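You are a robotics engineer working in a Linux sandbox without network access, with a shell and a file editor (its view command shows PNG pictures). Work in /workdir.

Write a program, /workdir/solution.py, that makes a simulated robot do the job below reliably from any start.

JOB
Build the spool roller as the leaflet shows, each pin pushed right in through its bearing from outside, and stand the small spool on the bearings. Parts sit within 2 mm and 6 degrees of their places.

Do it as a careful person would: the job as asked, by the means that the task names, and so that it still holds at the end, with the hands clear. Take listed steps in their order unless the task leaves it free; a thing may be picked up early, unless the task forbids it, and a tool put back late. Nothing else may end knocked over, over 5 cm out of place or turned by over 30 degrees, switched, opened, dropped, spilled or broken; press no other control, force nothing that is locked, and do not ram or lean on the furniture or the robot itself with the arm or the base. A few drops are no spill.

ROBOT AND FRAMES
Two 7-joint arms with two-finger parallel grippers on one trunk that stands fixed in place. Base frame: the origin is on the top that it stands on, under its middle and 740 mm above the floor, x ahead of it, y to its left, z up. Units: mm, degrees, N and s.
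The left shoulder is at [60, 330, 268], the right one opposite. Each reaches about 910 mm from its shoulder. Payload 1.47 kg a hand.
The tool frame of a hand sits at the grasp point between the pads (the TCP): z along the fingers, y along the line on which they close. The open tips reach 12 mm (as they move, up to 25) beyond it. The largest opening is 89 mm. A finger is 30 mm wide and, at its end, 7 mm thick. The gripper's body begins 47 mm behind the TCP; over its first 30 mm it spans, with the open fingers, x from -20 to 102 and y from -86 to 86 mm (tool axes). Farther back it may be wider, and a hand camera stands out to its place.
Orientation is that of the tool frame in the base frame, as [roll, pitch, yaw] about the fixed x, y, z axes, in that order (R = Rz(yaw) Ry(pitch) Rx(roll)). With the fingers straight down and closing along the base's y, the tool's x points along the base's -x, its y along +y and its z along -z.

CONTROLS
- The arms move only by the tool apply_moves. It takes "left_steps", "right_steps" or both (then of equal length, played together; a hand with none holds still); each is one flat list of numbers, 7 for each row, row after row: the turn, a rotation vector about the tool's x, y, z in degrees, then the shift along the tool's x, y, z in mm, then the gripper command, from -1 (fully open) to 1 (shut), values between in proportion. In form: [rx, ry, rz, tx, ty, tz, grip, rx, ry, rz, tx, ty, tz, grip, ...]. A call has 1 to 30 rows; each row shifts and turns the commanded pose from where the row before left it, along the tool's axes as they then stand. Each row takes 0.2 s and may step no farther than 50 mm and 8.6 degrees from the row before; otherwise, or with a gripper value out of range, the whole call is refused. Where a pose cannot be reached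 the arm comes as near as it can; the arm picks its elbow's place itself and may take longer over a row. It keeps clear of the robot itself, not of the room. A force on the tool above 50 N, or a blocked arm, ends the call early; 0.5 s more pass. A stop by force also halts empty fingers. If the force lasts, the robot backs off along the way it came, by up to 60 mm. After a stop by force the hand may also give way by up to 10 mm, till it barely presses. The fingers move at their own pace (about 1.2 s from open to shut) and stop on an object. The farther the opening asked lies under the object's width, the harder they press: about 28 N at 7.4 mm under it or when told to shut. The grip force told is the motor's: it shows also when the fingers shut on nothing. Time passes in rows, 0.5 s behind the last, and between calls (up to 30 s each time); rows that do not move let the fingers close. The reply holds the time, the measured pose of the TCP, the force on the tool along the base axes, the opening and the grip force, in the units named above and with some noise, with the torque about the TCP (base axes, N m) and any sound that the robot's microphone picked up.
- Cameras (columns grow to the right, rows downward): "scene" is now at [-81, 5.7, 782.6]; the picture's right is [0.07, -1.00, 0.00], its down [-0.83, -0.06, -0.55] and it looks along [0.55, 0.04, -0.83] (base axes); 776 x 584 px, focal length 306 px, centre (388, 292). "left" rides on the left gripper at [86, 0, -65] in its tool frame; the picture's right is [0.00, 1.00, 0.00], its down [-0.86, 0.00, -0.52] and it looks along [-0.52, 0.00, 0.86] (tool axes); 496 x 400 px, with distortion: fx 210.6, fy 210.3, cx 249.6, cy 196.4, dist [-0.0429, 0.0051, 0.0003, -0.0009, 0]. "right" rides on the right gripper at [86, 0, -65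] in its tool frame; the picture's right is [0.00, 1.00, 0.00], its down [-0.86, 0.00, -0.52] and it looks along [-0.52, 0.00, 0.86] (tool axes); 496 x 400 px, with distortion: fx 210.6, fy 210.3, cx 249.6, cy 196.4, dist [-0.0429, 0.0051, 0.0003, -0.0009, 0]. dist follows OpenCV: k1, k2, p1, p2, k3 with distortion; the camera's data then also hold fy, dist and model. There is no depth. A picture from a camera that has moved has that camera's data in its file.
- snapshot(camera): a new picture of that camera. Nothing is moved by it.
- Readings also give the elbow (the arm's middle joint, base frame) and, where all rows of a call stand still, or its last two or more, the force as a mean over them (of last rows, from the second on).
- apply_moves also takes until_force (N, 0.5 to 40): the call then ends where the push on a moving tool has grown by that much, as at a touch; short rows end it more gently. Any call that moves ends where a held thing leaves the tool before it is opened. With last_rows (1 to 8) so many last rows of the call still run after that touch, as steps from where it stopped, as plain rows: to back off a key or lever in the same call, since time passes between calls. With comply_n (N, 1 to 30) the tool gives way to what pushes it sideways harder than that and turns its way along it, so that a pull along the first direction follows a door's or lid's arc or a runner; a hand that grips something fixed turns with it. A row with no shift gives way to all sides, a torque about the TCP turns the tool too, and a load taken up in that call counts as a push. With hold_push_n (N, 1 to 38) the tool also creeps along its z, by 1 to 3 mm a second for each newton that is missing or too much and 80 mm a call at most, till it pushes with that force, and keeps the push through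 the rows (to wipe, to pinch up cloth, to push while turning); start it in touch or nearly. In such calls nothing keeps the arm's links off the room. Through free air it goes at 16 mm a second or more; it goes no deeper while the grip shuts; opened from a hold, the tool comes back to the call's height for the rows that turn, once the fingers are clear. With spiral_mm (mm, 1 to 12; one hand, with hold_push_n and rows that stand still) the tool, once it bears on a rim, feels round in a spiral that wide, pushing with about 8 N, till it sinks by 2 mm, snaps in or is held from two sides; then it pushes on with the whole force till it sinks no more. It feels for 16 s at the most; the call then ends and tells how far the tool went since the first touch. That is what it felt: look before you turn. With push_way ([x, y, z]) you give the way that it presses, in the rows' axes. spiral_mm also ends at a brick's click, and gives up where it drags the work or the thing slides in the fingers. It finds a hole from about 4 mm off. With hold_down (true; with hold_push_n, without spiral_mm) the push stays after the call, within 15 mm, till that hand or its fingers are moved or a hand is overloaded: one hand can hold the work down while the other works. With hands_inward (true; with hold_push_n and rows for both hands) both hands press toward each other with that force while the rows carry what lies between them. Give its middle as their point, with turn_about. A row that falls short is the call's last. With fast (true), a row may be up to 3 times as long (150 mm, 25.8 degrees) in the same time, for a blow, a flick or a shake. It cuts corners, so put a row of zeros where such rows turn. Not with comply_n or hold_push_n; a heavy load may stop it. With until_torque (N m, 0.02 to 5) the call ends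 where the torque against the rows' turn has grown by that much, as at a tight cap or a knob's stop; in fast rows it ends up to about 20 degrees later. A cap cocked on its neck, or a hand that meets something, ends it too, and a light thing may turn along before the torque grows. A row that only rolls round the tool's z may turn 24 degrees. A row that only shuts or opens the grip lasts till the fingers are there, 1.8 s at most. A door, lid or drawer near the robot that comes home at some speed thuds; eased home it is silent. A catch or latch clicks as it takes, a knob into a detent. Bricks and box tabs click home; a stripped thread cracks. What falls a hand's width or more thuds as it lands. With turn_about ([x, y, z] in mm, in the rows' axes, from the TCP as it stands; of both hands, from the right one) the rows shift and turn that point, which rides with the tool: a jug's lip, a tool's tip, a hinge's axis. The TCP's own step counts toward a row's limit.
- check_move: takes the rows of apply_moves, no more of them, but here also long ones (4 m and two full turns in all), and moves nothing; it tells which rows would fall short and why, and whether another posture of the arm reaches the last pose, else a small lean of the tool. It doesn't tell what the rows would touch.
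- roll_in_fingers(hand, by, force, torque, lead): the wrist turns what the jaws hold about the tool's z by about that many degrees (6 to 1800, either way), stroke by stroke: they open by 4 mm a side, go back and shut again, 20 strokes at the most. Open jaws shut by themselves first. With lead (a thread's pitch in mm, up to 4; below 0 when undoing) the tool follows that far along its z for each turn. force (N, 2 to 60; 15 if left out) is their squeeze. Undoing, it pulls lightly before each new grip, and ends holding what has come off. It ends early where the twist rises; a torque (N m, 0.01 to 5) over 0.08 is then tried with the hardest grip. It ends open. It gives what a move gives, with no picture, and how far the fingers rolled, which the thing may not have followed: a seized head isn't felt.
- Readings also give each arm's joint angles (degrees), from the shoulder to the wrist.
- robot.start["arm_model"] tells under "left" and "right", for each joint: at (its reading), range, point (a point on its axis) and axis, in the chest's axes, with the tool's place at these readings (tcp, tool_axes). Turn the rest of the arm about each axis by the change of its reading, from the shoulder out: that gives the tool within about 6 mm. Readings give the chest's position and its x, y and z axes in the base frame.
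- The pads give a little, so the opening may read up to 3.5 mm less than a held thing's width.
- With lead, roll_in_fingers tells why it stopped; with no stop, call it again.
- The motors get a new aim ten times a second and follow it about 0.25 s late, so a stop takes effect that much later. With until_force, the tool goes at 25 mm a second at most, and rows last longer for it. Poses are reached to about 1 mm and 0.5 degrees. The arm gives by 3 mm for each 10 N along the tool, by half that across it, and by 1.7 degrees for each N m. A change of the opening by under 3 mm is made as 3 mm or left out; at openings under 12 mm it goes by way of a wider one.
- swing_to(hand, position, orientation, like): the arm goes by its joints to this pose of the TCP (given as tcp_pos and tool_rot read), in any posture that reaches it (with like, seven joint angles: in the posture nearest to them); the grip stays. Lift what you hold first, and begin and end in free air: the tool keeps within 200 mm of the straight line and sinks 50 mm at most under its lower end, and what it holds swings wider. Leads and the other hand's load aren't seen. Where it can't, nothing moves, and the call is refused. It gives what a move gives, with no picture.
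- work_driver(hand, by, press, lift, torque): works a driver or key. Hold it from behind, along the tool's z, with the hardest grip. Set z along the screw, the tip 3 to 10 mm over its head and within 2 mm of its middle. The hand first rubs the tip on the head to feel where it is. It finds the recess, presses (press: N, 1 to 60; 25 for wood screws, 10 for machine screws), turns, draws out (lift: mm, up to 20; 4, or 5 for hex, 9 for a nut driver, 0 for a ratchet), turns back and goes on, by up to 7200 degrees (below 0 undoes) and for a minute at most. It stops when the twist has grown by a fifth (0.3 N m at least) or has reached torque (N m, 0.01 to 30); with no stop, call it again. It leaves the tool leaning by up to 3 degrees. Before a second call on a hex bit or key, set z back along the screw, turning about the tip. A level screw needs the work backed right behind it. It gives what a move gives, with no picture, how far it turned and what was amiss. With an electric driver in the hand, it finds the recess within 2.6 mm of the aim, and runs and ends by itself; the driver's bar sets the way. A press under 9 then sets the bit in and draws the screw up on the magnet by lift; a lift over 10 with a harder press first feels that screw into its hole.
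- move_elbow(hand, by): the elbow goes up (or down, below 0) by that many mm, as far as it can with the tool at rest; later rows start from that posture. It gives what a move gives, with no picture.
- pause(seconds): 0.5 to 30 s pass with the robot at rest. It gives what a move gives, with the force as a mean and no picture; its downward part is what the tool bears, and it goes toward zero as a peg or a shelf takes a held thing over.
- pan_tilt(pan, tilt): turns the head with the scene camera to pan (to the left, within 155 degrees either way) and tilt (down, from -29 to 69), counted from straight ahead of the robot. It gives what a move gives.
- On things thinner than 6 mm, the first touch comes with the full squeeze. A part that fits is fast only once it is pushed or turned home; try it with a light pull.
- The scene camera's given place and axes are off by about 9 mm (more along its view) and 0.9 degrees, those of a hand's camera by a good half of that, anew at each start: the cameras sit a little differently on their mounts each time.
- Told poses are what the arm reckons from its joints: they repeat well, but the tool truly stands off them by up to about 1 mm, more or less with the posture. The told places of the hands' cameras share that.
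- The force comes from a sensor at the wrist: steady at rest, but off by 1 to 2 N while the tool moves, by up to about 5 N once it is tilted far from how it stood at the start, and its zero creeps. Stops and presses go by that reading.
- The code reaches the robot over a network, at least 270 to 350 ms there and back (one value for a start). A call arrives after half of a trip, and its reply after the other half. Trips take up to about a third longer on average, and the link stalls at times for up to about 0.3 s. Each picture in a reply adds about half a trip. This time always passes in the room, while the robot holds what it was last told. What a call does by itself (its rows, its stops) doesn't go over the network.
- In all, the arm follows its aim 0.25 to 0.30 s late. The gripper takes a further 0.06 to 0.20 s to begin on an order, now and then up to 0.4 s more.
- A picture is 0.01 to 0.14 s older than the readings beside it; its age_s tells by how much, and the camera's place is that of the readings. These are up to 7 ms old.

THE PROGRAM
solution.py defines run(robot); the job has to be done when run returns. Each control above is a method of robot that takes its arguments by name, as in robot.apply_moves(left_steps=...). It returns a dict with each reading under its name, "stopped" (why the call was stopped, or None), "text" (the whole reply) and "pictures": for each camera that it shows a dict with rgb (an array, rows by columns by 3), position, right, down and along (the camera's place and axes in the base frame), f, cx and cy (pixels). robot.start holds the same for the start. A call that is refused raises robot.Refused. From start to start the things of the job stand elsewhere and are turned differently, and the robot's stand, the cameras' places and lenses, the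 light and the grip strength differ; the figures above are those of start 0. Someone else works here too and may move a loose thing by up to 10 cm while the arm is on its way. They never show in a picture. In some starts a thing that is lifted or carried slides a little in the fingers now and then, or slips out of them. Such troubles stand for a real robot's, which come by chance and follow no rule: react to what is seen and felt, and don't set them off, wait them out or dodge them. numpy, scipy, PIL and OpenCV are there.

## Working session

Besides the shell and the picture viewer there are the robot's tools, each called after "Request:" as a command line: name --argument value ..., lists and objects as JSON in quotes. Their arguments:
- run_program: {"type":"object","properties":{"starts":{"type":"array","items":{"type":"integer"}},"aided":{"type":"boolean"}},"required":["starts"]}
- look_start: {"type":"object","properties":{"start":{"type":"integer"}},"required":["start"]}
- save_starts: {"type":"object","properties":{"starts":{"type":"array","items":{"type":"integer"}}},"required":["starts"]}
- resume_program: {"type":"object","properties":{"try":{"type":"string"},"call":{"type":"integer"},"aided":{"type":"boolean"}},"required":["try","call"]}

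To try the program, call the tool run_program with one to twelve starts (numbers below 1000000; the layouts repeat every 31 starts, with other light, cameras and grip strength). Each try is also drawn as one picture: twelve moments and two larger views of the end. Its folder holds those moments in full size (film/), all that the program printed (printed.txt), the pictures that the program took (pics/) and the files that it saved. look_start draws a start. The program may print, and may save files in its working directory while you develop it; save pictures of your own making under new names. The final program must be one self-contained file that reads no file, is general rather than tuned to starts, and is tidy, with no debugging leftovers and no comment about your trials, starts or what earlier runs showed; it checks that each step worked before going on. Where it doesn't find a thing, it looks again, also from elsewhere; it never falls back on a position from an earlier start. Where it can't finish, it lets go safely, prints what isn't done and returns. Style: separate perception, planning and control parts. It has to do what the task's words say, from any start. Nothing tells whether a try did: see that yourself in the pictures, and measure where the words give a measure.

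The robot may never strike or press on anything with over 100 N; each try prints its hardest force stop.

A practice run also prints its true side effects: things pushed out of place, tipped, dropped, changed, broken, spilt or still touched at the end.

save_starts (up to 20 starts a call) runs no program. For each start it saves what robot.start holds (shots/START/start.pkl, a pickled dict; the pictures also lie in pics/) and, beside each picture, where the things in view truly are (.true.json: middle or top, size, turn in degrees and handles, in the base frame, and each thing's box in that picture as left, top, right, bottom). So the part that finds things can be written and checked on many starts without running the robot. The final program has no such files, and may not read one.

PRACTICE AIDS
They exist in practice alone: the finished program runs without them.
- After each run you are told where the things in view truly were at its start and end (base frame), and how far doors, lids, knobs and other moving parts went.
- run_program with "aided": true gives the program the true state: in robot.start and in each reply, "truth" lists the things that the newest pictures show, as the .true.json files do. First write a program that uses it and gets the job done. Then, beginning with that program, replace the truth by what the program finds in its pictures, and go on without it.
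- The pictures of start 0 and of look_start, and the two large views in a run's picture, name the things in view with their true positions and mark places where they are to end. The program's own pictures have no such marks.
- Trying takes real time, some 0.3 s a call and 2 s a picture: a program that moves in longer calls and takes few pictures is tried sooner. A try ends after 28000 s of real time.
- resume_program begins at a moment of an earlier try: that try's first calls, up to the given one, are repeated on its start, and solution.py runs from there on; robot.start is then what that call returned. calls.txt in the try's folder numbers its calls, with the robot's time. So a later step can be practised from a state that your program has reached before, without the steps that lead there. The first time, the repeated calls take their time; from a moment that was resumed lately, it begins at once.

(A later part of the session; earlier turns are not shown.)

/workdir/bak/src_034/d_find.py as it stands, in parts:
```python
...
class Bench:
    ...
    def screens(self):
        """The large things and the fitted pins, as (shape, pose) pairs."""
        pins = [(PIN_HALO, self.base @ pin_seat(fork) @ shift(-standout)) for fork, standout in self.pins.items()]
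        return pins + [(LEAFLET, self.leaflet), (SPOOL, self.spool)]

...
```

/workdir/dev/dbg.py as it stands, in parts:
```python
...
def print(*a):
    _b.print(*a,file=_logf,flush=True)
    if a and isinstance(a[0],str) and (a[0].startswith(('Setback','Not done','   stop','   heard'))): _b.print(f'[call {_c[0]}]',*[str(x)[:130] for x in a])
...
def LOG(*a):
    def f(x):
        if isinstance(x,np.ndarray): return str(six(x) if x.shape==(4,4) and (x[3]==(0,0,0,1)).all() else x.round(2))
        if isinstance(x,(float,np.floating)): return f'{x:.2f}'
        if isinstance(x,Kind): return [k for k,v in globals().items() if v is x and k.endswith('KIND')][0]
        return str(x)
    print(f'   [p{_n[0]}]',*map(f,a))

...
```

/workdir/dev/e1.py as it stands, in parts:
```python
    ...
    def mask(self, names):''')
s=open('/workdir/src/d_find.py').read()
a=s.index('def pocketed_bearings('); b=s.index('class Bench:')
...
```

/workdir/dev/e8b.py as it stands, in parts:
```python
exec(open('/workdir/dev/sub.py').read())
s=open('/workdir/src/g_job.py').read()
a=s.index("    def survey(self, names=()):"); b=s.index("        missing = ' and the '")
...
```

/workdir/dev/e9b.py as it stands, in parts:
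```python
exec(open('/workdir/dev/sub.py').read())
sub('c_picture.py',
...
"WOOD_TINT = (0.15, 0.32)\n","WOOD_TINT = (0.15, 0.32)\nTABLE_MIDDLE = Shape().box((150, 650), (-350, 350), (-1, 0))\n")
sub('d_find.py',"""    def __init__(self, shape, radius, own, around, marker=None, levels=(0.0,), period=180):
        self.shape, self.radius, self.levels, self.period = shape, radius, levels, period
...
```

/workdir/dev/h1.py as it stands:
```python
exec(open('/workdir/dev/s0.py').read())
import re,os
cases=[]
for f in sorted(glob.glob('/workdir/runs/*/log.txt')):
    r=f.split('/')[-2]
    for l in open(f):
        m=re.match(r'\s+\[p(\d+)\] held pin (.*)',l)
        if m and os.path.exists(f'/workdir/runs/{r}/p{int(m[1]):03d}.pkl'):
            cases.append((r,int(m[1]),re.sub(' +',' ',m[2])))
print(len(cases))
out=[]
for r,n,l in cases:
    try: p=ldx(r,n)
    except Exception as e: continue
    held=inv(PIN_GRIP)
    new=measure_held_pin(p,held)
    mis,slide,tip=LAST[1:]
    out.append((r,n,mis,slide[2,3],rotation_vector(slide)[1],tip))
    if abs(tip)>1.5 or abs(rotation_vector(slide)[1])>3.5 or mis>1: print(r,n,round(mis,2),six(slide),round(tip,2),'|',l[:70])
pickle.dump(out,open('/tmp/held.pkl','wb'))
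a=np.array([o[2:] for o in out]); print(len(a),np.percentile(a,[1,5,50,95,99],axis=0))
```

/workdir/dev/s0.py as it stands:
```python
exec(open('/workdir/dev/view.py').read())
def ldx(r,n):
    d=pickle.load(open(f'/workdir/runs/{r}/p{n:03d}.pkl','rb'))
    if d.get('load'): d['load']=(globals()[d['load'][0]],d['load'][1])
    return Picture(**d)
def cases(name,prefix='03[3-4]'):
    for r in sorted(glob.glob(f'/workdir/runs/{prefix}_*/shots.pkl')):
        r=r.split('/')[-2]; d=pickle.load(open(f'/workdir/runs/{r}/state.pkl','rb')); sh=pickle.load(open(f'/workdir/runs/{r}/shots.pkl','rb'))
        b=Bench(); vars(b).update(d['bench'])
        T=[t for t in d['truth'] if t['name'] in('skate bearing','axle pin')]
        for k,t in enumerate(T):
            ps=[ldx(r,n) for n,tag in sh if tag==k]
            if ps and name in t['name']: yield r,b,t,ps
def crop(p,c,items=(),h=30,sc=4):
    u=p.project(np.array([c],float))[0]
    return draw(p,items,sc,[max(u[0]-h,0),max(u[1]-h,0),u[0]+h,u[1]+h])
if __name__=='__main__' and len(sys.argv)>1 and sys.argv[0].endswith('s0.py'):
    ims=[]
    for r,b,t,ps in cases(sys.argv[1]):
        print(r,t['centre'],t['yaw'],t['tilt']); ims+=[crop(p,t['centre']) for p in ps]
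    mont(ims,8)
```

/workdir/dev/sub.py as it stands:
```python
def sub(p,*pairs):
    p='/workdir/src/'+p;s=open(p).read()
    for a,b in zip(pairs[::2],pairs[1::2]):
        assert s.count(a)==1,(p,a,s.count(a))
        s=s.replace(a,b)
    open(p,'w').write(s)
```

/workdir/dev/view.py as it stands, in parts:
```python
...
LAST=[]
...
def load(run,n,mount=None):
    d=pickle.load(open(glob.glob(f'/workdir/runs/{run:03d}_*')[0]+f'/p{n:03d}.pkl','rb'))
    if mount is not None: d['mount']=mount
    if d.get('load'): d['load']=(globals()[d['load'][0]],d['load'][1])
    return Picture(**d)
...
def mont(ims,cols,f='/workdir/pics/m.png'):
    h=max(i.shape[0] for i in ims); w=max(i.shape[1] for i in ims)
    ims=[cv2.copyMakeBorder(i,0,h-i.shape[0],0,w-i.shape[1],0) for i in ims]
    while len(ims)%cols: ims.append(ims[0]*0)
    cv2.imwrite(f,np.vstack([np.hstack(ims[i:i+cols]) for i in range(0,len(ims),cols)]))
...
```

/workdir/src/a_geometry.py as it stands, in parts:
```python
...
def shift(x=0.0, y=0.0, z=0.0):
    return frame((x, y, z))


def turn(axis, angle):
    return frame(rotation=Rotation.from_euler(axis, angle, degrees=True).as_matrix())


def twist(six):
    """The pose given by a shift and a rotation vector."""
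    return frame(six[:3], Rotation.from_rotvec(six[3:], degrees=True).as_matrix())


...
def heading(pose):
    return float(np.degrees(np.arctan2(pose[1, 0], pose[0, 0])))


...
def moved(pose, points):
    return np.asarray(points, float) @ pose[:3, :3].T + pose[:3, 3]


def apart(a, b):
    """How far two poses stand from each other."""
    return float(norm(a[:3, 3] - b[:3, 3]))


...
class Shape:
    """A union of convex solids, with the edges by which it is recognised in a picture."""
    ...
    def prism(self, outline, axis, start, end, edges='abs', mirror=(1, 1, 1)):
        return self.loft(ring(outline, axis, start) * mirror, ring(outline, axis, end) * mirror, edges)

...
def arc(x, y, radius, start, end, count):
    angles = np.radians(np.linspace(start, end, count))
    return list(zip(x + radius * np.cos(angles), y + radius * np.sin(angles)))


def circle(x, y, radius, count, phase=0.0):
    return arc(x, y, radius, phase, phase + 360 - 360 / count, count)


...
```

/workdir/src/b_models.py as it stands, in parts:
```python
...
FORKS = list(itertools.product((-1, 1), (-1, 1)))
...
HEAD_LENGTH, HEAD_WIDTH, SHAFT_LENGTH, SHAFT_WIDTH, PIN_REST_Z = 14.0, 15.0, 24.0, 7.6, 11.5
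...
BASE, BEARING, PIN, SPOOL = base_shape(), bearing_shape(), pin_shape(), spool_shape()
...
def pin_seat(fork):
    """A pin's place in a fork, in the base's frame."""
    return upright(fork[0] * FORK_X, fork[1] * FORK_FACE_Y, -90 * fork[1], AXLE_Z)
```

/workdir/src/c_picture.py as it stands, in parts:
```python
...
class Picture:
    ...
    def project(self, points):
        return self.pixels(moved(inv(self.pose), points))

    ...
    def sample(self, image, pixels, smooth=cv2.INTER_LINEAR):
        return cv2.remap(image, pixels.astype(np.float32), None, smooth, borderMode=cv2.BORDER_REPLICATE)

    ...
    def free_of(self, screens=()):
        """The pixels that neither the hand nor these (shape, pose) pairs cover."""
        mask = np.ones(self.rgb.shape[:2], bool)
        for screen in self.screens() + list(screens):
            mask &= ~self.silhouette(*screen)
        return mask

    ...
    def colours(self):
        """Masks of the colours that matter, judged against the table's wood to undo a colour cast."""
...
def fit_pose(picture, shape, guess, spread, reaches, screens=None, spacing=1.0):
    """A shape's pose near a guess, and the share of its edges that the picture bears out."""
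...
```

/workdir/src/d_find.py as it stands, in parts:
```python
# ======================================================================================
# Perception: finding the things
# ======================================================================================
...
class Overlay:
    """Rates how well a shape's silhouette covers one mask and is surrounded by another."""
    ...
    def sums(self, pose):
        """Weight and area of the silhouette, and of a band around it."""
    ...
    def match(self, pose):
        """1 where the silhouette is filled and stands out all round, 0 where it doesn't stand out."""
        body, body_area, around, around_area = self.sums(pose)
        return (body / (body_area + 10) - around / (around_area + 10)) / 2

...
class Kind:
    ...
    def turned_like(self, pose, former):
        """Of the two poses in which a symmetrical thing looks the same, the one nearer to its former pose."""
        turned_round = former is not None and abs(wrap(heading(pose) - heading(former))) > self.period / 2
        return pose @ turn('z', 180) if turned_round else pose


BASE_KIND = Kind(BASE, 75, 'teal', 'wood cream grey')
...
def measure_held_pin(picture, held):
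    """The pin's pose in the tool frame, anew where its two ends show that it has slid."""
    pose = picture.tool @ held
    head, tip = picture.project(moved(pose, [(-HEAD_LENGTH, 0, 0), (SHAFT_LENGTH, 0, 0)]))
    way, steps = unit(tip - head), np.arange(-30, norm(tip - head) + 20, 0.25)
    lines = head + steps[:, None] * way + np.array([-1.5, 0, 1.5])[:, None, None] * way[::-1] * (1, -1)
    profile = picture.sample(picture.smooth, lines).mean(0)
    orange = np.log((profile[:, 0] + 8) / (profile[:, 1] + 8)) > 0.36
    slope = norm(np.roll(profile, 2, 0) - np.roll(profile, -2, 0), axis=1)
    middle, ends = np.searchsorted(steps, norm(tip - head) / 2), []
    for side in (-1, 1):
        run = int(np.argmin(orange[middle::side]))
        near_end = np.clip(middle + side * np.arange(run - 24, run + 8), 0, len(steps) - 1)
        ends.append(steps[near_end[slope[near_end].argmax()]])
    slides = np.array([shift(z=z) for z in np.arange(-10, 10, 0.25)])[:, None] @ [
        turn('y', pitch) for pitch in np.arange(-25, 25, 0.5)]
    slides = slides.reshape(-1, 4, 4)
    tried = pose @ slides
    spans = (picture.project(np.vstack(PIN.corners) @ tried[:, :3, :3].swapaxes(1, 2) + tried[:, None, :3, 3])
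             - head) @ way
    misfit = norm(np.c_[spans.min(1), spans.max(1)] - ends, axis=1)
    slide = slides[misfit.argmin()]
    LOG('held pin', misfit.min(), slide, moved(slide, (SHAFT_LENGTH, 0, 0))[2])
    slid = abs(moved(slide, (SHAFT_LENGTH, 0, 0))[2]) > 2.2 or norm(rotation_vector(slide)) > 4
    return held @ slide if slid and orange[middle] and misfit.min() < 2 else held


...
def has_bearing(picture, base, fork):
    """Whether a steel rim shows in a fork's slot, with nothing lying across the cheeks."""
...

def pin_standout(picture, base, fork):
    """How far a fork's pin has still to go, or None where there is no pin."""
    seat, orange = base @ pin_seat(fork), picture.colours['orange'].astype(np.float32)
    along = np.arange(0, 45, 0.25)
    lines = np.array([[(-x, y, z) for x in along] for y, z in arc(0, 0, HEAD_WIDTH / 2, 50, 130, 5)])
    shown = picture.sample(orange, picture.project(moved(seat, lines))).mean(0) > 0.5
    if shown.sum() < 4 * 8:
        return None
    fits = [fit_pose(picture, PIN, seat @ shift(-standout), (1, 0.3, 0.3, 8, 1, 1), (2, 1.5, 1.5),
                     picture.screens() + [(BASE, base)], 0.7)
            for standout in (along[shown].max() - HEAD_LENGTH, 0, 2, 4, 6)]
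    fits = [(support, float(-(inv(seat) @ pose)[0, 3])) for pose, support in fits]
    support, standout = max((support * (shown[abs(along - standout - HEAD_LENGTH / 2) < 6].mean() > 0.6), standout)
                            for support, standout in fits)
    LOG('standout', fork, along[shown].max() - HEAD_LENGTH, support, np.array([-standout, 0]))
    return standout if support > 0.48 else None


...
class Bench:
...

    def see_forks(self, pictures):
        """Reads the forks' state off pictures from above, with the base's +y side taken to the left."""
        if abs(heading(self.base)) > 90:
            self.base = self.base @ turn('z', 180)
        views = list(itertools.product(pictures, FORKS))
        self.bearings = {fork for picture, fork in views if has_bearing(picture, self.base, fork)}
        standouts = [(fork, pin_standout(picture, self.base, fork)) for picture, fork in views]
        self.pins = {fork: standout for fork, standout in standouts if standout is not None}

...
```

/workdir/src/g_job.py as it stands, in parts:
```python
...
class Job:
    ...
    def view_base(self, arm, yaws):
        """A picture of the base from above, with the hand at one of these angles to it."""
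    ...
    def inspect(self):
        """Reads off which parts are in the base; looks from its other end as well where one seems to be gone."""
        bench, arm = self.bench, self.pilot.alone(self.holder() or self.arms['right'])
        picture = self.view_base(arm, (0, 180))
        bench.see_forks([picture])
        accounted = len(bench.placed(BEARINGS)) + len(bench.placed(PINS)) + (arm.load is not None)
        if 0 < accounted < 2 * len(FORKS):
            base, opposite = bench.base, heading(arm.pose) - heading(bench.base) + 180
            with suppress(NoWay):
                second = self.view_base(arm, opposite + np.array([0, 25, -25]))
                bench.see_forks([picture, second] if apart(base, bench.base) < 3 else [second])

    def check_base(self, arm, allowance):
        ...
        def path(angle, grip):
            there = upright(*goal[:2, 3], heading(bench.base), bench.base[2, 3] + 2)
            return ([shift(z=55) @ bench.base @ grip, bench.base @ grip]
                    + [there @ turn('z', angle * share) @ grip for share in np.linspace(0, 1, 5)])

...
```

View /workdir/pics/m.png

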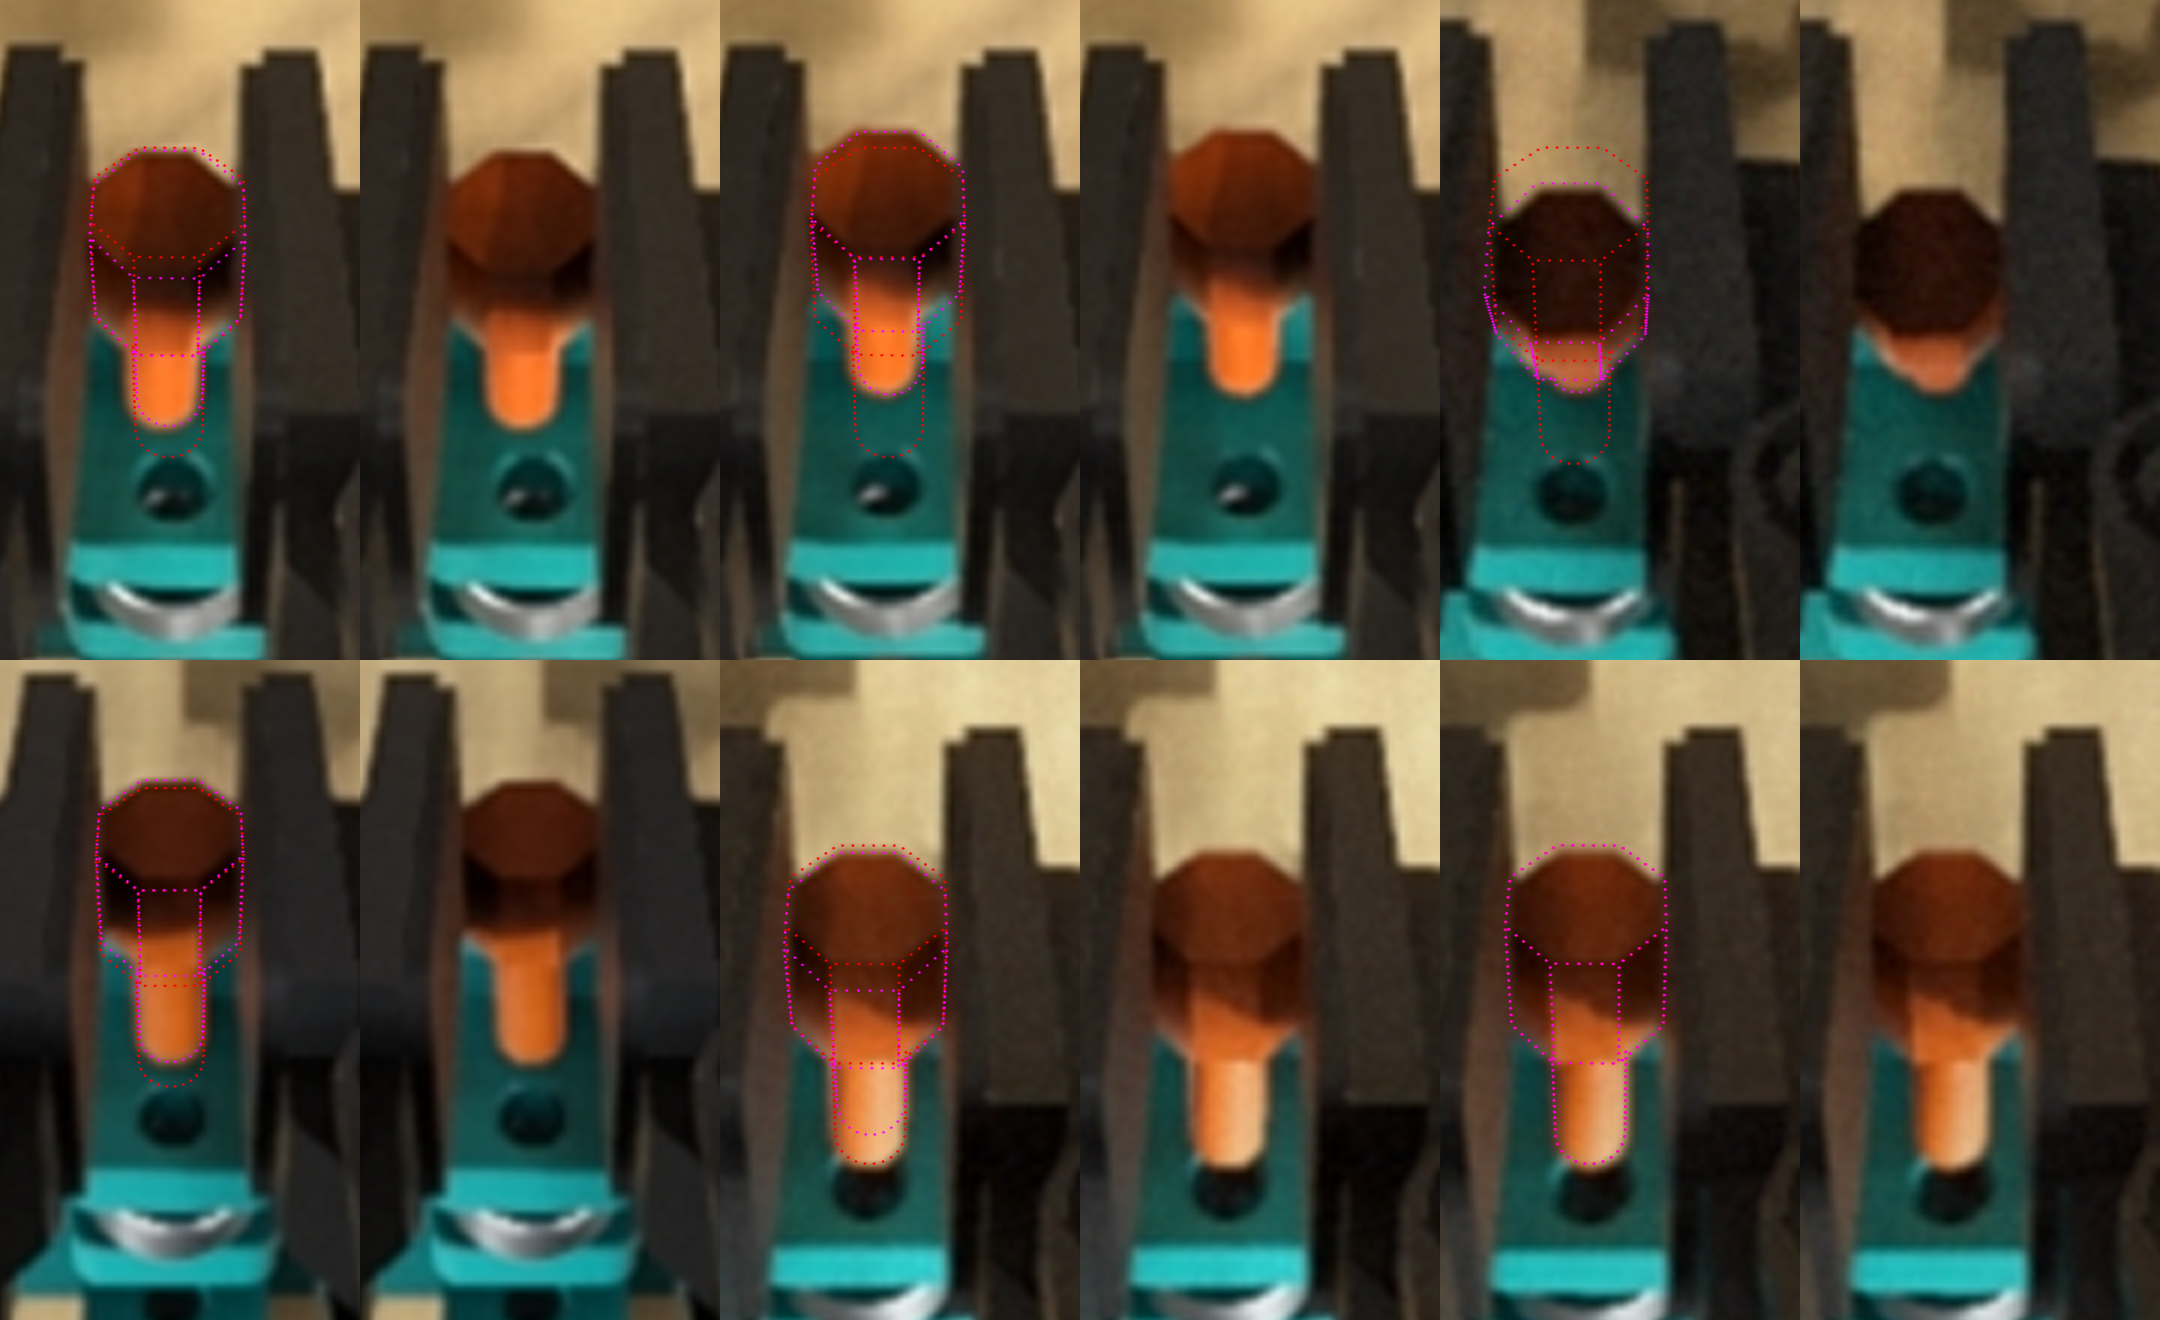

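```bash
cd /workdir && python - <<'E'
exec(open('/workdir/dev/sub.py').read())
sub('d_find.py',"""    orange = np.log((profile[:, 0] + 8) / (profile[:, 1] + 8)) > 0.36
    slope = norm(np.roll(profile, 2, 0) - np.roll(profile, -2, 0), axis=1)
    middle, ends = np.searchsorted(steps, norm(tip - head) / 2), []
""","""    middle, ends = np.searchsorted(steps, norm(tip - head) / 2), []
    orange = np.log((profile[:, 0] + 8) / (profile[:, 1] + 8)) > 0.36
    orange[middle:] |= profile[middle:, 0] > 150    # the shaft may glare; only the fork lies behind it
    slope = norm(np.roll(profile, 2, 0) - np.roll(profile, -2, 0), axis=1)
""")
E
cp /tmp/held.pkl /tmp/held0.pkl; python dev/h1.py >/dev/null; python - <<'E'
import pickle
a,b=pickle.load(open('/tmp/held0.pkl','rb')),pickle.load(open('/tmp/held.pkl','rb'))
for x,y in zip(a,b):
    if abs(x[5]-y[5])>0.2: print(x,y)
E
cat > dev/k1.py <<'E'
exec(open('/workdir/dev/s0.py').read())
import re,os
cases=[]
for f in sorted(glob.glob('/workdir/runs/0[345]*/log.txt')):
    r=f.split('/')[-2]; base={}
    seen=set()
    for l in open(f):
        m=re.match(r'\s+\[p(\d+)\] BASE_KIND (\S+) (\S+) \[(.*)\]',l)
        if m: base[int(m[1])]=np.array(m[4].split(),float)
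        m=re.match(r'\s+\[p(\d+)\] standout',l)
        if m and int(m[1]) in base and int(m[1]) not in seen and os.path.exists(f'/workdir/runs/{r}/p{int(m[1]):03d}.pkl'):
            seen.add(int(m[1])); cases.append((r,int(m[1]),base[int(m[1])]))
print(len(cases)); pickle.dump(cases,open('/tmp/forks.pkl','wb'))
E
python dev/k1.py; grep -n "def twist" -A8 src/a_geometry.py
```

```text
('030_start2', 51, np.float64(0.20626893956882952), np.float64(-0.25), np.float64(0.9999999999999998), np.float64(-0.6688577544948042)) ('030_start2', 51, np.float64(0.07936123381791509), np.float64(0.0), np.float64(0.5), np.float64(-0.20943685196097445))
('043_start2', 48, np.float64(0.06561284744299654), np.float64(-0.25), np.float64(2.0), np.float64(-1.0875879208600232)) ('043_start2', 48, np.float64(0.11596648678066195), np.float64(0.0), np.float64(0.5), np.float64(-0.20943685196097445))
('051_start2', 58, np.float64(0.16059682028258823), np.float64(-0.5), np.float64(8.5), np.float64(-4.047425867110655)) ('051_start2', 58, np.float64(0.14452303139444997), np.float64(0.5), np.float64(1.5), np.float64(-0.1282467593889557))
('051_start2', 59, np.float64(0.07619480044630306), np.float64(-1.5), np.float64(14.999999999999998), np.float64(-7.711657082460498)) ('051_start2', 59, np.float64(0.14452303139440556), np.float64(0.5), np.float64(1.5), np.float64(-0.1282467593889557))
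('051_start2', 64, np.float64(0.07197031526554576), np.float64(0.5), np.float64(2.0), np.float64(-0.3375879208600232)) ('051_start2', 64, np.float64(0.08428082087076526), np.float64(0.75), np.float64(0.5), np.float64(0.5405631480390256))
('051_start2', 79, np.float64(0.01643436524184549), np.float64(0.5), np.float64(2.5), np.float64(-0.5468652967680641)) ('051_start2', 79, np.float64(0.14452303139445777), np.float64(0.5), np.float64(1.5), np.float64(-0.1282467593889557))
351
37:def twist(six):
38-    """The pose given by a shift and a rotation vector."""
39-    return frame(six[:3], Rotation.from_rotvec(six[3:], degrees=True).as_matrix())
40-
41-
42-def rotation_vector(pose):
43-    return Rotation.from_matrix(pose[:3, :3]).as_rotvec(degrees=True)
44-
45-
```

```bash
cd /workdir && cat > dev/k2.py <<'E'
exec(open('/workdir/dev/s0.py').read())
from multiprocessing import Pool
cases=pickle.load(open('/tmp/forks.pkl','rb'))
HEAD=Shape().prism(circle(0, 0, 8.0, 8, 22.5), 0, 0.2 - HEAD_LENGTH, 0)
def one(c):
    r,n,b=c; p=ldx(r,n); base=twist(b); out=[]
    if abs(heading(base))>90: base=base@turn('z',180)
    for fork in FORKS:
        LAST[:]=[]
        s=pin_standout(p,base,fork)
        if not LAST: continue
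        sup,so=LAST[3],-LAST[4][0]
        pose=base@pin_seat(fork)@shift(-so)
        free=p.free_of([(BASE,base)])
        o=p.colours['orange']
        ov=Overlay(p,PIN,o&free,~o&free)
        body,ba,ar,aa=ov.sums(pose)
        out.append((r,n,fork,base,sup,so,ov.match(pose),body/max(ba,1),ar/max(aa,1),ba))
    return out
with Pool(2) as P: res=sum(P.map(one,cases,8),[])
pickle.dump(res,open('/tmp/forks2.pkl','wb'))
a=np.array([x[4:] for x in res]); print(len(a)); print(np.percentile(a,[0,1,2,5,25,50,95,100],axis=0))
for x in sorted(res,key=lambda x:x[6])[:30]: print(x[:3],np.array(x[4:]))
E
time python dev/k2.py
```

```text
814
[[  0.31  -0.37   0.19  -0.07  -1.   163.  ]
 [  0.56  -0.11   0.53   0.51  -1.   175.  ]
 [  0.64  -0.08   0.64   0.75  -1.   181.  ]
 [  0.7   -0.03   0.7    0.84  -1.   190.  ]
 [  0.8    0.08   0.78   0.93  -0.91 226.  ]
 [  0.85   0.17   0.83   0.97  -0.81 267.5 ]
 [  0.94   1.15   0.91   1.    -0.51 486.35]
 [  1.    28.95   0.94   1.     0.36 846.  ]]
('044_start12', 68, (1, -1)) [  0.32   3.22   0.19   0.28  -0.11 608.  ]
('044_start10', 40, (-1, -1)) [  0.42  24.02   0.2    0.29  -0.12 565.  ]
('051_start2', 60, (-1, 1)) [  0.55   0.68   0.23   0.83   0.36 276.  ]
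('044_start10', 32, (1, -1)) [  0.42  19.07   0.24   0.13  -0.37 846.  ]
('051_start2', 65, (-1, 1)) [  0.51   6.41   0.26   0.51  -0.03 417.  ]
('039_start61', 32, (-1, -1)) [  0.41  28.95   0.29  -0.07  -0.67 652.  ]
('039_start61', 35, (-1, -1)) [  0.31  19.43   0.38   0.13  -0.66 566.  ]
('039_start61', 40, (-1, -1)) [  0.41  13.27   0.5    0.41  -0.63 480.  ]
('041_start33', 45, (1, -1)) [  0.91   0.62   0.53   1.    -0.09 332.  ]
('030_start9', 75, (-1, -1)) [  0.88   0.1    0.56   0.4   -0.81 219.  ]
('051_start17', 62, (-1, 1)) [  0.86   0.26   0.57   1.    -0.21 192.  ]
('037_start48', 47, (1, -1)) [  0.9    0.24   0.57   0.66  -0.56 220.  ]
('030_start9', 75, (-1, 1)) [  0.78   0.99   0.61   1.    -0.29 245.  ]
('051_start2', 54, (1, -1)) [  0.76   0.41   0.61   0.53  -0.76 506.  ]
('051_start17', 57, (-1, 1)) [  0.84   0.37   0.62   0.99  -0.33 216.  ]
('030_start9', 61, (-1, 1)) [  0.77   0.94   0.63   1.    -0.33 241.  ]
('030_start9', 45, (-1, 1)) [  0.76   0.15   0.64   1.    -0.35 248.  ]
('051_start2', 68, (1, 1)) [  0.61   1.01   0.65   0.47  -0.91 284.  ]
('030_start9', 54, (-1, 1)) [  0.85   0.15   0.66   1.    -0.4  230.  ]
('030_start6', 46, (-1, -1)) [  0.85   0.08   0.66   0.94  -0.48 200.  ]
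('051_start17', 57, (1, 1)) [  0.9    0.4    0.67   0.96  -0.43 379.  ]
('041_start33', 48, (1, -1)) [  0.92   0.75   0.67   0.98  -0.42 394.  ]
('041_start43', 45, (1, -1)) [  0.89   0.28   0.68   0.98  -0.45 333.  ]
('037_start54', 54, (1, -1)) [  0.72   0.18   0.68   0.99  -0.43 414.  ]
('030_start6', 51, (1, -1)) [  0.81  -0.02   0.68   0.91  -0.53 328.  ]
('051_start14', 67, (1, -1)) [  0.75   0.64   0.68   0.91  -0.54 231.  ]
('037_start56', 47, (1, -1)) [  0.8    3.92   0.69   0.97  -0.45 496.  ]
('041_start41', 53, (1, -1)) [  0.57   0.36   0.69   0.99  -0.43 439.  ]
('041_start41', 58, (1, -1)) [  0.77   0.05   0.69   1.    -0.43 414.  ]
('037_start48', 44, (1, -1)) [  0.8    0.03   0.69   1.    -0.44 312.  ]
real	0m20.386s
user	0m38.203s
sys	0m1.014s
```

```bash
cd /workdir && cat > dev/k3.py <<'E'
exec(open('/workdir/dev/s0.py').read())
res=pickle.load(open('/tmp/forks2.pkl','rb'))
sel=sorted(res,key=lambda x:x[6])[:14]+[x for x in sorted(res,key=lambda x:x[4])[:14] if x[6]>0.55]
ims=[]
for r,n,fork,base,sup,so,m,*_ in sel[:24]:
    p=ldx(r,n); pose=base@pin_seat(fork)@shift(-so)
    im=crop(p,(pose@shift(-5))[:3,3],[(PIN,pose)],32,4).copy()
    cv2.putText(im,f'{r[:3]}/{r[9:]}:{n} s{sup:.2f} m{m:.2f}',(2,16),0,0.5,(0,0,0),2); ims.append(im)
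mont(ims,6)
E
python dev/k3.py
```

```text
(no output)
```

View /workdir/pics/m.png

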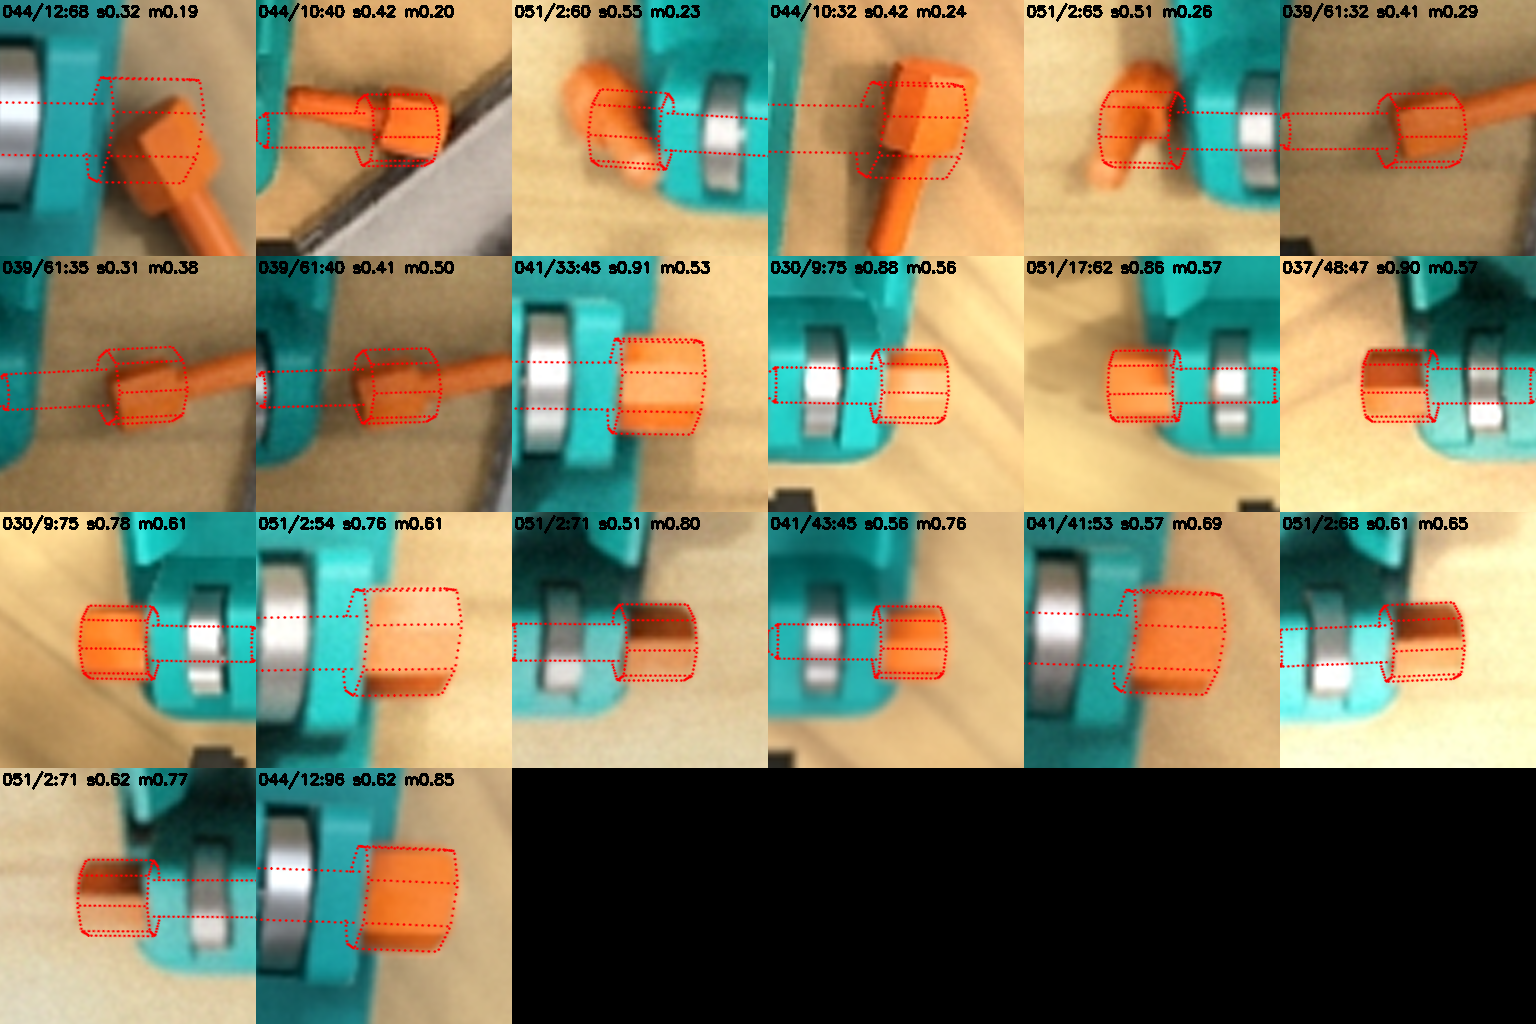

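```bash
cd /workdir && cp -r src bak/src_051b && python - <<'E'
exec(open('/workdir/dev/sub.py').read())
s=open('/workdir/src/d_find.py').read()
a=s.index("def pin_standout"); b=s.index("# ======================================================================================\n# Perception: what is known")
new='''def pin_standout(picture, base, fork):
    """How far a fork's pin has still to go; None where there is none, or one merely lies beside the fork."""
    seat, orange, free = base @ pin_seat(fork), picture.colours['orange'], picture.free_of([(BASE, base)])
    along = np.arange(0, 45, 0.25)
    lines = np.array([[(-x, y, z) for x in along] for y, z in arc(0, 0, HEAD_WIDTH / 2, 50, 130, 5)])
    shown = along[picture.sample(orange.astype(np.float32), picture.project(moved(seat, lines))).mean(0) > 0.5]
    if len(shown) < 32:
        return None
    overlay = Overlay(picture, PIN, orange & free, free)
    fits = [fit_pose(picture, PIN, seat @ shift(-standout), (1, 0.3, 0.3, 8, 1, 1), (2, 1.5, 1.5),
                     picture.screens() + [(BASE, base)], 0.7) for standout in (shown.max() - HEAD_LENGTH, 0, 2, 4, 6)]
    merit, standout = max((support + overlay.match(pose), float(-(inv(seat) @ pose)[0, 3])) for pose, support in fits)
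    LOG('standout', fork, merit, standout)
    return standout if merit > 1.1 else None


'''
open('/workdir/src/d_find.py','w').write(s[:a]+new+s[b:])
sub('d_find.py','''    def see_forks(self, pictures):
        """Reads the forks' state off pictures from above, with the base's +y side taken to the left."""
        if abs(heading(self.base)) > 90:
            self.base = self.base @ turn('z', 180)
        views = list(itertools.product(pictures, FORKS))
        self.bearings = {fork for picture, fork in views if has_bearing(picture, self.base, fork)}
        standouts = [(fork, pin_standout(picture, self.base, fork)) for picture, fork in views]
''','''    def see_forks(self, views):
        """Reads the forks' state off (picture, base's pose) pairs, with the base's +y side taken to the left."""
        self.base = BASE_KIND.turned_like(self.base, np.eye(4))
        sights = [(picture, BASE_KIND.turned_like(base, self.base), fork) for picture, base in views for fork in FORKS]
        self.bearings = {fork for picture, base, fork in sights if has_bearing(picture, base, fork)}
        standouts = [(fork, pin_standout(picture, base, fork)) for picture, base, fork in sights]
''')
sub('g_job.py','''        picture = self.view_base(arm, (0, 180))
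        bench.see_forks([picture])
''','''        views = [(self.view_base(arm, (0, 180)), bench.base)]
        bench.see_forks(views)
''','''            base, opposite = bench.base, heading(arm.pose) - heading(bench.base) + 180
            with suppress(NoWay):
                second = self.view_base(arm, opposite + np.array([0, 25, -25]))
                bench.see_forks([picture, second] if apart(base, bench.base) < 3 else [second])
''','''            opposite = heading(arm.pose) - heading(bench.base) + 180
            with suppress(NoWay):
                views.append((self.view_base(arm, opposite + np.array([0, 25, -25])), bench.base))
                bench.see_forks(views)
''')
E
cat > dev/k4.py <<'E'
exec(open('/workdir/dev/s0.py').read())
from multiprocessing import Pool
res=pickle.load(open('/tmp/forks2.pkl','rb'))
def one(x):
    r,n,fork,base,sup,so,m,*_=x; LAST[:]=[]
    s=pin_standout(ldx(r,n),base,fork); return (r,n,fork,sup,so,m,LAST[2],LAST[3],s)
with Pool(2) as P: out=P.map(one,res,8)
for o in sorted(out,key=lambda o:o[6])[:14]: print(o[:3],np.array(o[3:8]),o[8] is not None)
print('changed'); 
for o in out:
    if o[8] is not None and abs(o[4]-o[7])>0.35: print(o[:3],np.array(o[3:8]))
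a=np.array([o[7] for o in out if o[8] is not None]); print(np.percentile(a,[0,5,50,90,95,98,100]), (a>1.2).sum())
E
python dev/k4.py
```

```text
('044_start12', 68, (1, -1)) [0.32 3.22 0.19 0.52 3.22] False
('044_start10', 40, (-1, -1)) [ 0.42 24.02  0.2   0.62 24.02] False
('044_start10', 32, (1, -1)) [ 0.42 19.07  0.24  0.66 19.07] False
('039_start61', 35, (-1, -1)) [ 0.31 19.43  0.38  0.68 19.43] False
('039_start61', 32, (-1, -1)) [ 0.41 28.95  0.29  0.68 28.95] False
('051_start2', 60, (-1, 1)) [0.55 0.68 0.23 0.81 0.68] False
('051_start2', 65, (-1, 1)) [0.51 6.41 0.26 0.83 6.41] False
('039_start61', 40, (-1, -1)) [ 0.41 13.27  0.5   0.89 13.27] False
('051_start2', 68, (1, 1)) [0.61 1.01 0.65 1.26 1.01] True
('051_start2', 71, (1, 1)) [0.51 1.17 0.8  1.31 1.17] True
('037_start48', 47, (1, 1)) [0.64 0.13 0.7  1.34 0.13] True
('041_start43', 50, (-1, -1)) [0.63 0.89 0.73 1.35 0.89] True
('041_start43', 45, (-1, -1)) [0.56 0.02 0.76 1.37 0.05] True
('030_start9', 75, (-1, 1)) [0.78 0.99 0.61 1.39 0.99] True
changed
('041_start32', 50, (-1, -1)) [0.82 0.52 0.75 1.6  0.91]
('044_start1', 63, (-1, -1)) [0.88 0.62 0.76 1.68 1.1 ]
('044_start5', 101, (-1, 1)) [ 0.76 -0.1   0.73  1.58  0.26]
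('051_start16', 74, (-1, 1)) [ 0.94 -0.02  0.78  1.74  0.37]
('051_start16', 74, (1, 1)) [0.85 0.09 0.83 1.67 0.5 ]
('051_start2', 67, (-1, -1)) [0.87 0.61 0.76 1.66 0.1 ]
[-0.24 -0.02  0.18  0.97  1.12  1.3   5.16] 23
```

```bash
cd /workdir && for r in 051_start4 051_start25; do echo $r; grep -n -B4 -A4 -E "room (-|[0-9]\.)" runs/$r/log.txt | sed 's/  */ /g' | cut -c1-170; done
```

```text
051_start4
051_start25
518- [p72] holds 160 62.27 left [-11. 0. 19.4 0. 180. 0. ] 15.00 True 3.00 23.00
519- [p72] go 30.00 0
520- [p72] route right [ 440. -380. 340. 180. 0. 0.] [ -7.5 -18.47 0.02 117.3 0.01 81.17 -7.49] [40 0] room 30.00
521- [p72] go 8.27 0
522: [p72] route left [ 625.76 -103.31 76.79 173.42 48.24 0. ] [37.44 63.94 0.01 43.08 -0.01 72.98 68.54] [0 0] room 7.79
523- [p73] closer 0.92 [-0.65 -0.09 0. 0. 0. ]
524- [p73] grasp [ 0.29 0.28 0.69 -0. -0. 0.09] 14.80 [ 0.5 -0.1 0. ]
525-== fit_pin [(-1, 1)] t 813.0 call 444
526- [p73] go 30.00 0
527: [p73] route left [518.19 239.1 95.45 155.43 90.72 0.05] [ 11.22 10.55 -0. 127.8 0.01 41.59 71.76] [40 0] room 3.72
528- [p74] BASE_KIND 0.82 0.91 [515.56 153.05 0.54 0.04 0.05 -29.45]
529- [p74] go 30.00 0
530- [p74] route right [443.22 106.18 93.84 -80.79 138.41 15.8 ] [ 48.66 20.77 0.17 122.14 16. 16.08 153.7 ] [ 0 40] room 30.00
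531- [p75] BASE_KIND 0.87 0.85 [515.92 152.66 0.35 -0.21 -0.28 -29.48]
```

```bash
cd /workdir && cat > dev/final.py <<'E'
import ast,glob,re,builtins,sys
text=''.join(open(f).read() for f in sorted(glob.glob('/workdir/src/[a-z]_*.py')))
lines=text.split('\n'); drop=set()
for node in ast.walk(ast.parse(text)):
    if isinstance(node,ast.Expr) and isinstance(node.value,ast.Call) and getattr(node.value.func,'id','')=='LOG':
        drop|=set(range(node.lineno-1,node.end_lineno))
text='\n'.join(l for k,l in enumerate(lines) if k not in drop)
open('/workdir/solution.py','w').write(text)
tree=ast.parse(text)
for k,l in enumerate(text.split('\n')):
    if len(l)>120 or l!=l.rstrip(): print('long/ws',k+1,len(l))
loads={n.id for n in ast.walk(tree) if isinstance(n,ast.Name) and isinstance(n.ctx,ast.Load)}
attrs={n.attr for n in ast.walk(tree) if isinstance(n,ast.Attribute) and isinstance(n.ctx,ast.Load)}
for n in tree.body:
    names=[]
    if isinstance(n,(ast.FunctionDef,ast.ClassDef)): names=[n.name]
    elif isinstance(n,ast.Assign): names=[x.id for t in n.targets for x in ast.walk(t) if isinstance(x,ast.Name)]
    elif isinstance(n,(ast.Import,ast.ImportFrom)): names=[(a.asname or a.name) for a in n.names]
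    for x in names:
        if x not in loads and x!='run': print('unused global',x)
    if isinstance(n,ast.ClassDef):
        for m in n.body:
            if isinstance(m,ast.FunctionDef) and m.name not in attrs and not m.name.startswith('__'): print('unused method',n.name,m.name)
for n in ast.walk(tree):
    if isinstance(n,ast.Attribute) and isinstance(n.ctx,ast.Store) and n.attr not in attrs: print('unused attr',n.attr,n.lineno)
    if isinstance(n,ast.FunctionDef):
        ld={x.id for x in ast.walk(n) if isinstance(x,ast.Name) and isinstance(x.ctx,ast.Load)}
        st={x.id for x in ast.walk(n) if isinstance(x,ast.Name) and isinstance(x.ctx,ast.Store)}|{a.arg for a in n.args.args}
        for x in st-ld-{'_','self'}: print('unused local',n.name,x)
import symtable
defined=set(dir(builtins))|{s.get_name() for s in symtable.symtable(text,'s','exec').get_symbols() if s.is_assigned() or s.is_imported() or s.is_namespace()}
def walk(t):
    for s in t.get_symbols():
        if s.is_global() and s.is_referenced() and s.get_name() not in defined: print('undefined',t.get_name(),s.get_name())
    for c in t.get_children(): walk(c)
walk(symtable.symtable(text,'s','exec'))
print(len(text.split('\n')),'lines;',[w for w in ('LOG','truth','open(','pickle','debug','trial','start 0') if w in text])
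E
python dev/final.py; cat src/a_geometry.py
```

```text
2297 lines; []
"""Builds the spool roller: four bearings into the forks, four pins through them, the spool on top.

Parts of this file: geometry, part models, perception, planning, control, the job.
Lengths are mm, angles degrees, forces N; a pose is a 4 x 4 matrix in the robot's base frame.
"""
import itertools
from collections import Counter, namedtuple
from contextlib import contextmanager, suppress
from functools import cached_property

import cv2
import numpy as np
from numpy.linalg import inv, norm
from scipy.spatial.transform import Rotation


# ======================================================================================
# Geometry
# ======================================================================================

def frame(position=(0, 0, 0), rotation=None):
    pose = np.eye(4)
    pose[:3, 3] = position
    if rotation is not None:
        pose[:3, :3] = rotation
    return pose


def shift(x=0.0, y=0.0, z=0.0):
    return frame((x, y, z))


def turn(axis, angle):
    return frame(rotation=Rotation.from_euler(axis, angle, degrees=True).as_matrix())


def twist(six):
    """The pose given by a shift and a rotation vector."""
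    return frame(six[:3], Rotation.from_rotvec(six[3:], degrees=True).as_matrix())


def rotation_vector(pose):
    return Rotation.from_matrix(pose[:3, :3]).as_rotvec(degrees=True)


def upright(x, y, yaw, z=0.0):
    return shift(x, y, z) @ turn('z', yaw)


def heading(pose):
    return float(np.degrees(np.arctan2(pose[1, 0], pose[0, 0])))


def wrap(angle, period=360.0):
    return (angle + period / 2) % period - period / 2


def moved(pose, points):
    return np.asarray(points, float) @ pose[:3, :3].T + pose[:3, 3]


def apart(a, b):
    """How far two poses stand from each other."""
    return float(norm(a[:3, 3] - b[:3, 3]))


def unit(vectors):
    return vectors / np.maximum(norm(vectors, axis=-1, keepdims=True), 1e-9)


FINGERS_DOWN = turn('x', 180)


class Shape:
    """A union of convex solids, with the edges by which it is recognised in a picture."""

    def __init__(self):
        self.normals, self.offsets, self.first_plane = np.zeros((0, 3)), np.zeros(0), []
        self.edges, self.corners = np.zeros((0, 4, 3)), []

    def loft(self, a, b, edges='abs'):
        """Adds the solid between two rings; edges picks those of ring a, ring b and the sides."""
        middle = (a.mean(0) + b.mean(0)) / 2
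        next_a, next_b = np.roll(a, -1, 0), np.roll(b, -1, 0)

        def outward(normal, point):
            return unit(normal) * np.sign(((point - middle) * normal).sum(-1, keepdims=True))

        sides = outward(np.cross(next_b - a, b - next_a), (a + b) / 2)
        cap_a = outward(np.cross(a - a.mean(0), next_a - a.mean(0)).sum(0), a[0])
        cap_b = outward(np.cross(b - b.mean(0), next_b - b.mean(0)).sum(0), b[0])
        self.first_plane.append(len(self.normals))
        self.normals = np.vstack([self.normals, cap_a, cap_b, sides])
        self.offsets = np.r_[self.offsets, cap_a @ a[0], cap_b @ b[0], (sides * a).sum(1)]
        self.corners.append(np.vstack([a, b]))
        kinds = {'a': (a, next_a, cap_a, sides), 'b': (b, next_b, cap_b, sides),
                 's': (a, b, np.roll(sides, 1, 0), sides)}
        for kind in edges:
            self.edges = np.vstack([self.edges, np.stack(np.broadcast_arrays(*kinds[kind]), 1)])
        return self

    def prism(self, outline, axis, start, end, edges='abs', mirror=(1, 1, 1)):
        return self.loft(ring(outline, axis, start) * mirror, ring(outline, axis, end) * mirror, edges)

    def box(self, xs, ys, zs, edges='abs'):
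        return self.prism(rectangle(xs, ys), 2, zs[0], zs[1], edges)

    def mark(self, loop, normal):
        """Adds a closed line on a face, such as the rim of a hole."""
        line = np.broadcast_arrays(loop, np.roll(loop, -1, 0), np.array(normal, float), np.zeros(3))
        self.edges = np.vstack([self.edges, np.stack(line, 1)])
        return self

    def wire(self, count):
        """Points along all edges."""
        return np.linspace(self.edges[:, 0], self.edges[:, 1], count).reshape(-1, 3)

    def lowest(self, pose):
        return float(moved(pose, np.vstack(self.corners))[:, 2].min())

    def hides(self, eye, points):
        """Which points the shape hides from the eye."""
        rate = (points - eye) @ self.normals.T
        reach = (self.offsets - 0.12 - self.normals @ eye) / np.where(abs(rate) < 1e-9, 1e-9, rate)
        enter = np.maximum.reduceat(np.where(rate < 0, reach, -1e9), self.first_plane, axis=1)
        leave = np.minimum.reduceat(np.where(rate >= 0, reach, 1e9), self.first_plane, axis=1)
        return ((enter < leave) & (enter < 1) & (leave > 0)).any(1)

    def edge_points(self, eye, spacing, outline_only=False):
        """Points on the edges that the eye sees, and the edges' directions there."""
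        a, b, face0, face1 = self.edges.transpose(1, 0, 2)
        front0, front1 = ((eye - a) * face0).sum(1) > 0, ((eye - a) * face1).sum(1) > 0
        crease = front0 & front1 & ((face0 * face1).sum(1) < 0.8)
        used = np.flatnonzero((front0 != front1) | crease)
        counts = np.maximum(1, np.round(norm(b - a, axis=1)[used] / spacing)).astype(int)
        index = np.repeat(used, counts)
        share = np.concatenate([[]] + [(np.arange(n) + 0.5) / n for n in counts])
        points = a[index] + share[:, None] * (b - a)[index]
        outward = (face0 + face1)[index]
        if outline_only:
            sight = unit(points - eye)
            aside = unit(outward - sight * (outward * sight).sum(1, keepdims=True))
            seen = ~self.hides(eye, eye + 3 * (points + 0.5 * aside - eye))
        else:
            seen = ~self.hides(eye, points + 0.25 * outward)
        return points[seen], unit(b - a)[index][seen]


def arc(x, y, radius, start, end, count):
    angles = np.radians(np.linspace(start, end, count))
    return list(zip(x + radius * np.cos(angles), y + radius * np.sin(angles)))


def circle(x, y, radius, count, phase=0.0):
    return arc(x, y, radius, phase, phase + 360 - 360 / count, count)


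def rectangle(xs, ys):
    return [(xs[0], ys[0]), (xs[1], ys[0]), (xs[1], ys[1]), (xs[0], ys[1])]


def ring(outline, axis, level):
    """A flat outline set at a level along an axis."""
    return np.insert(np.array(outline, float), axis, level, axis=1)
```

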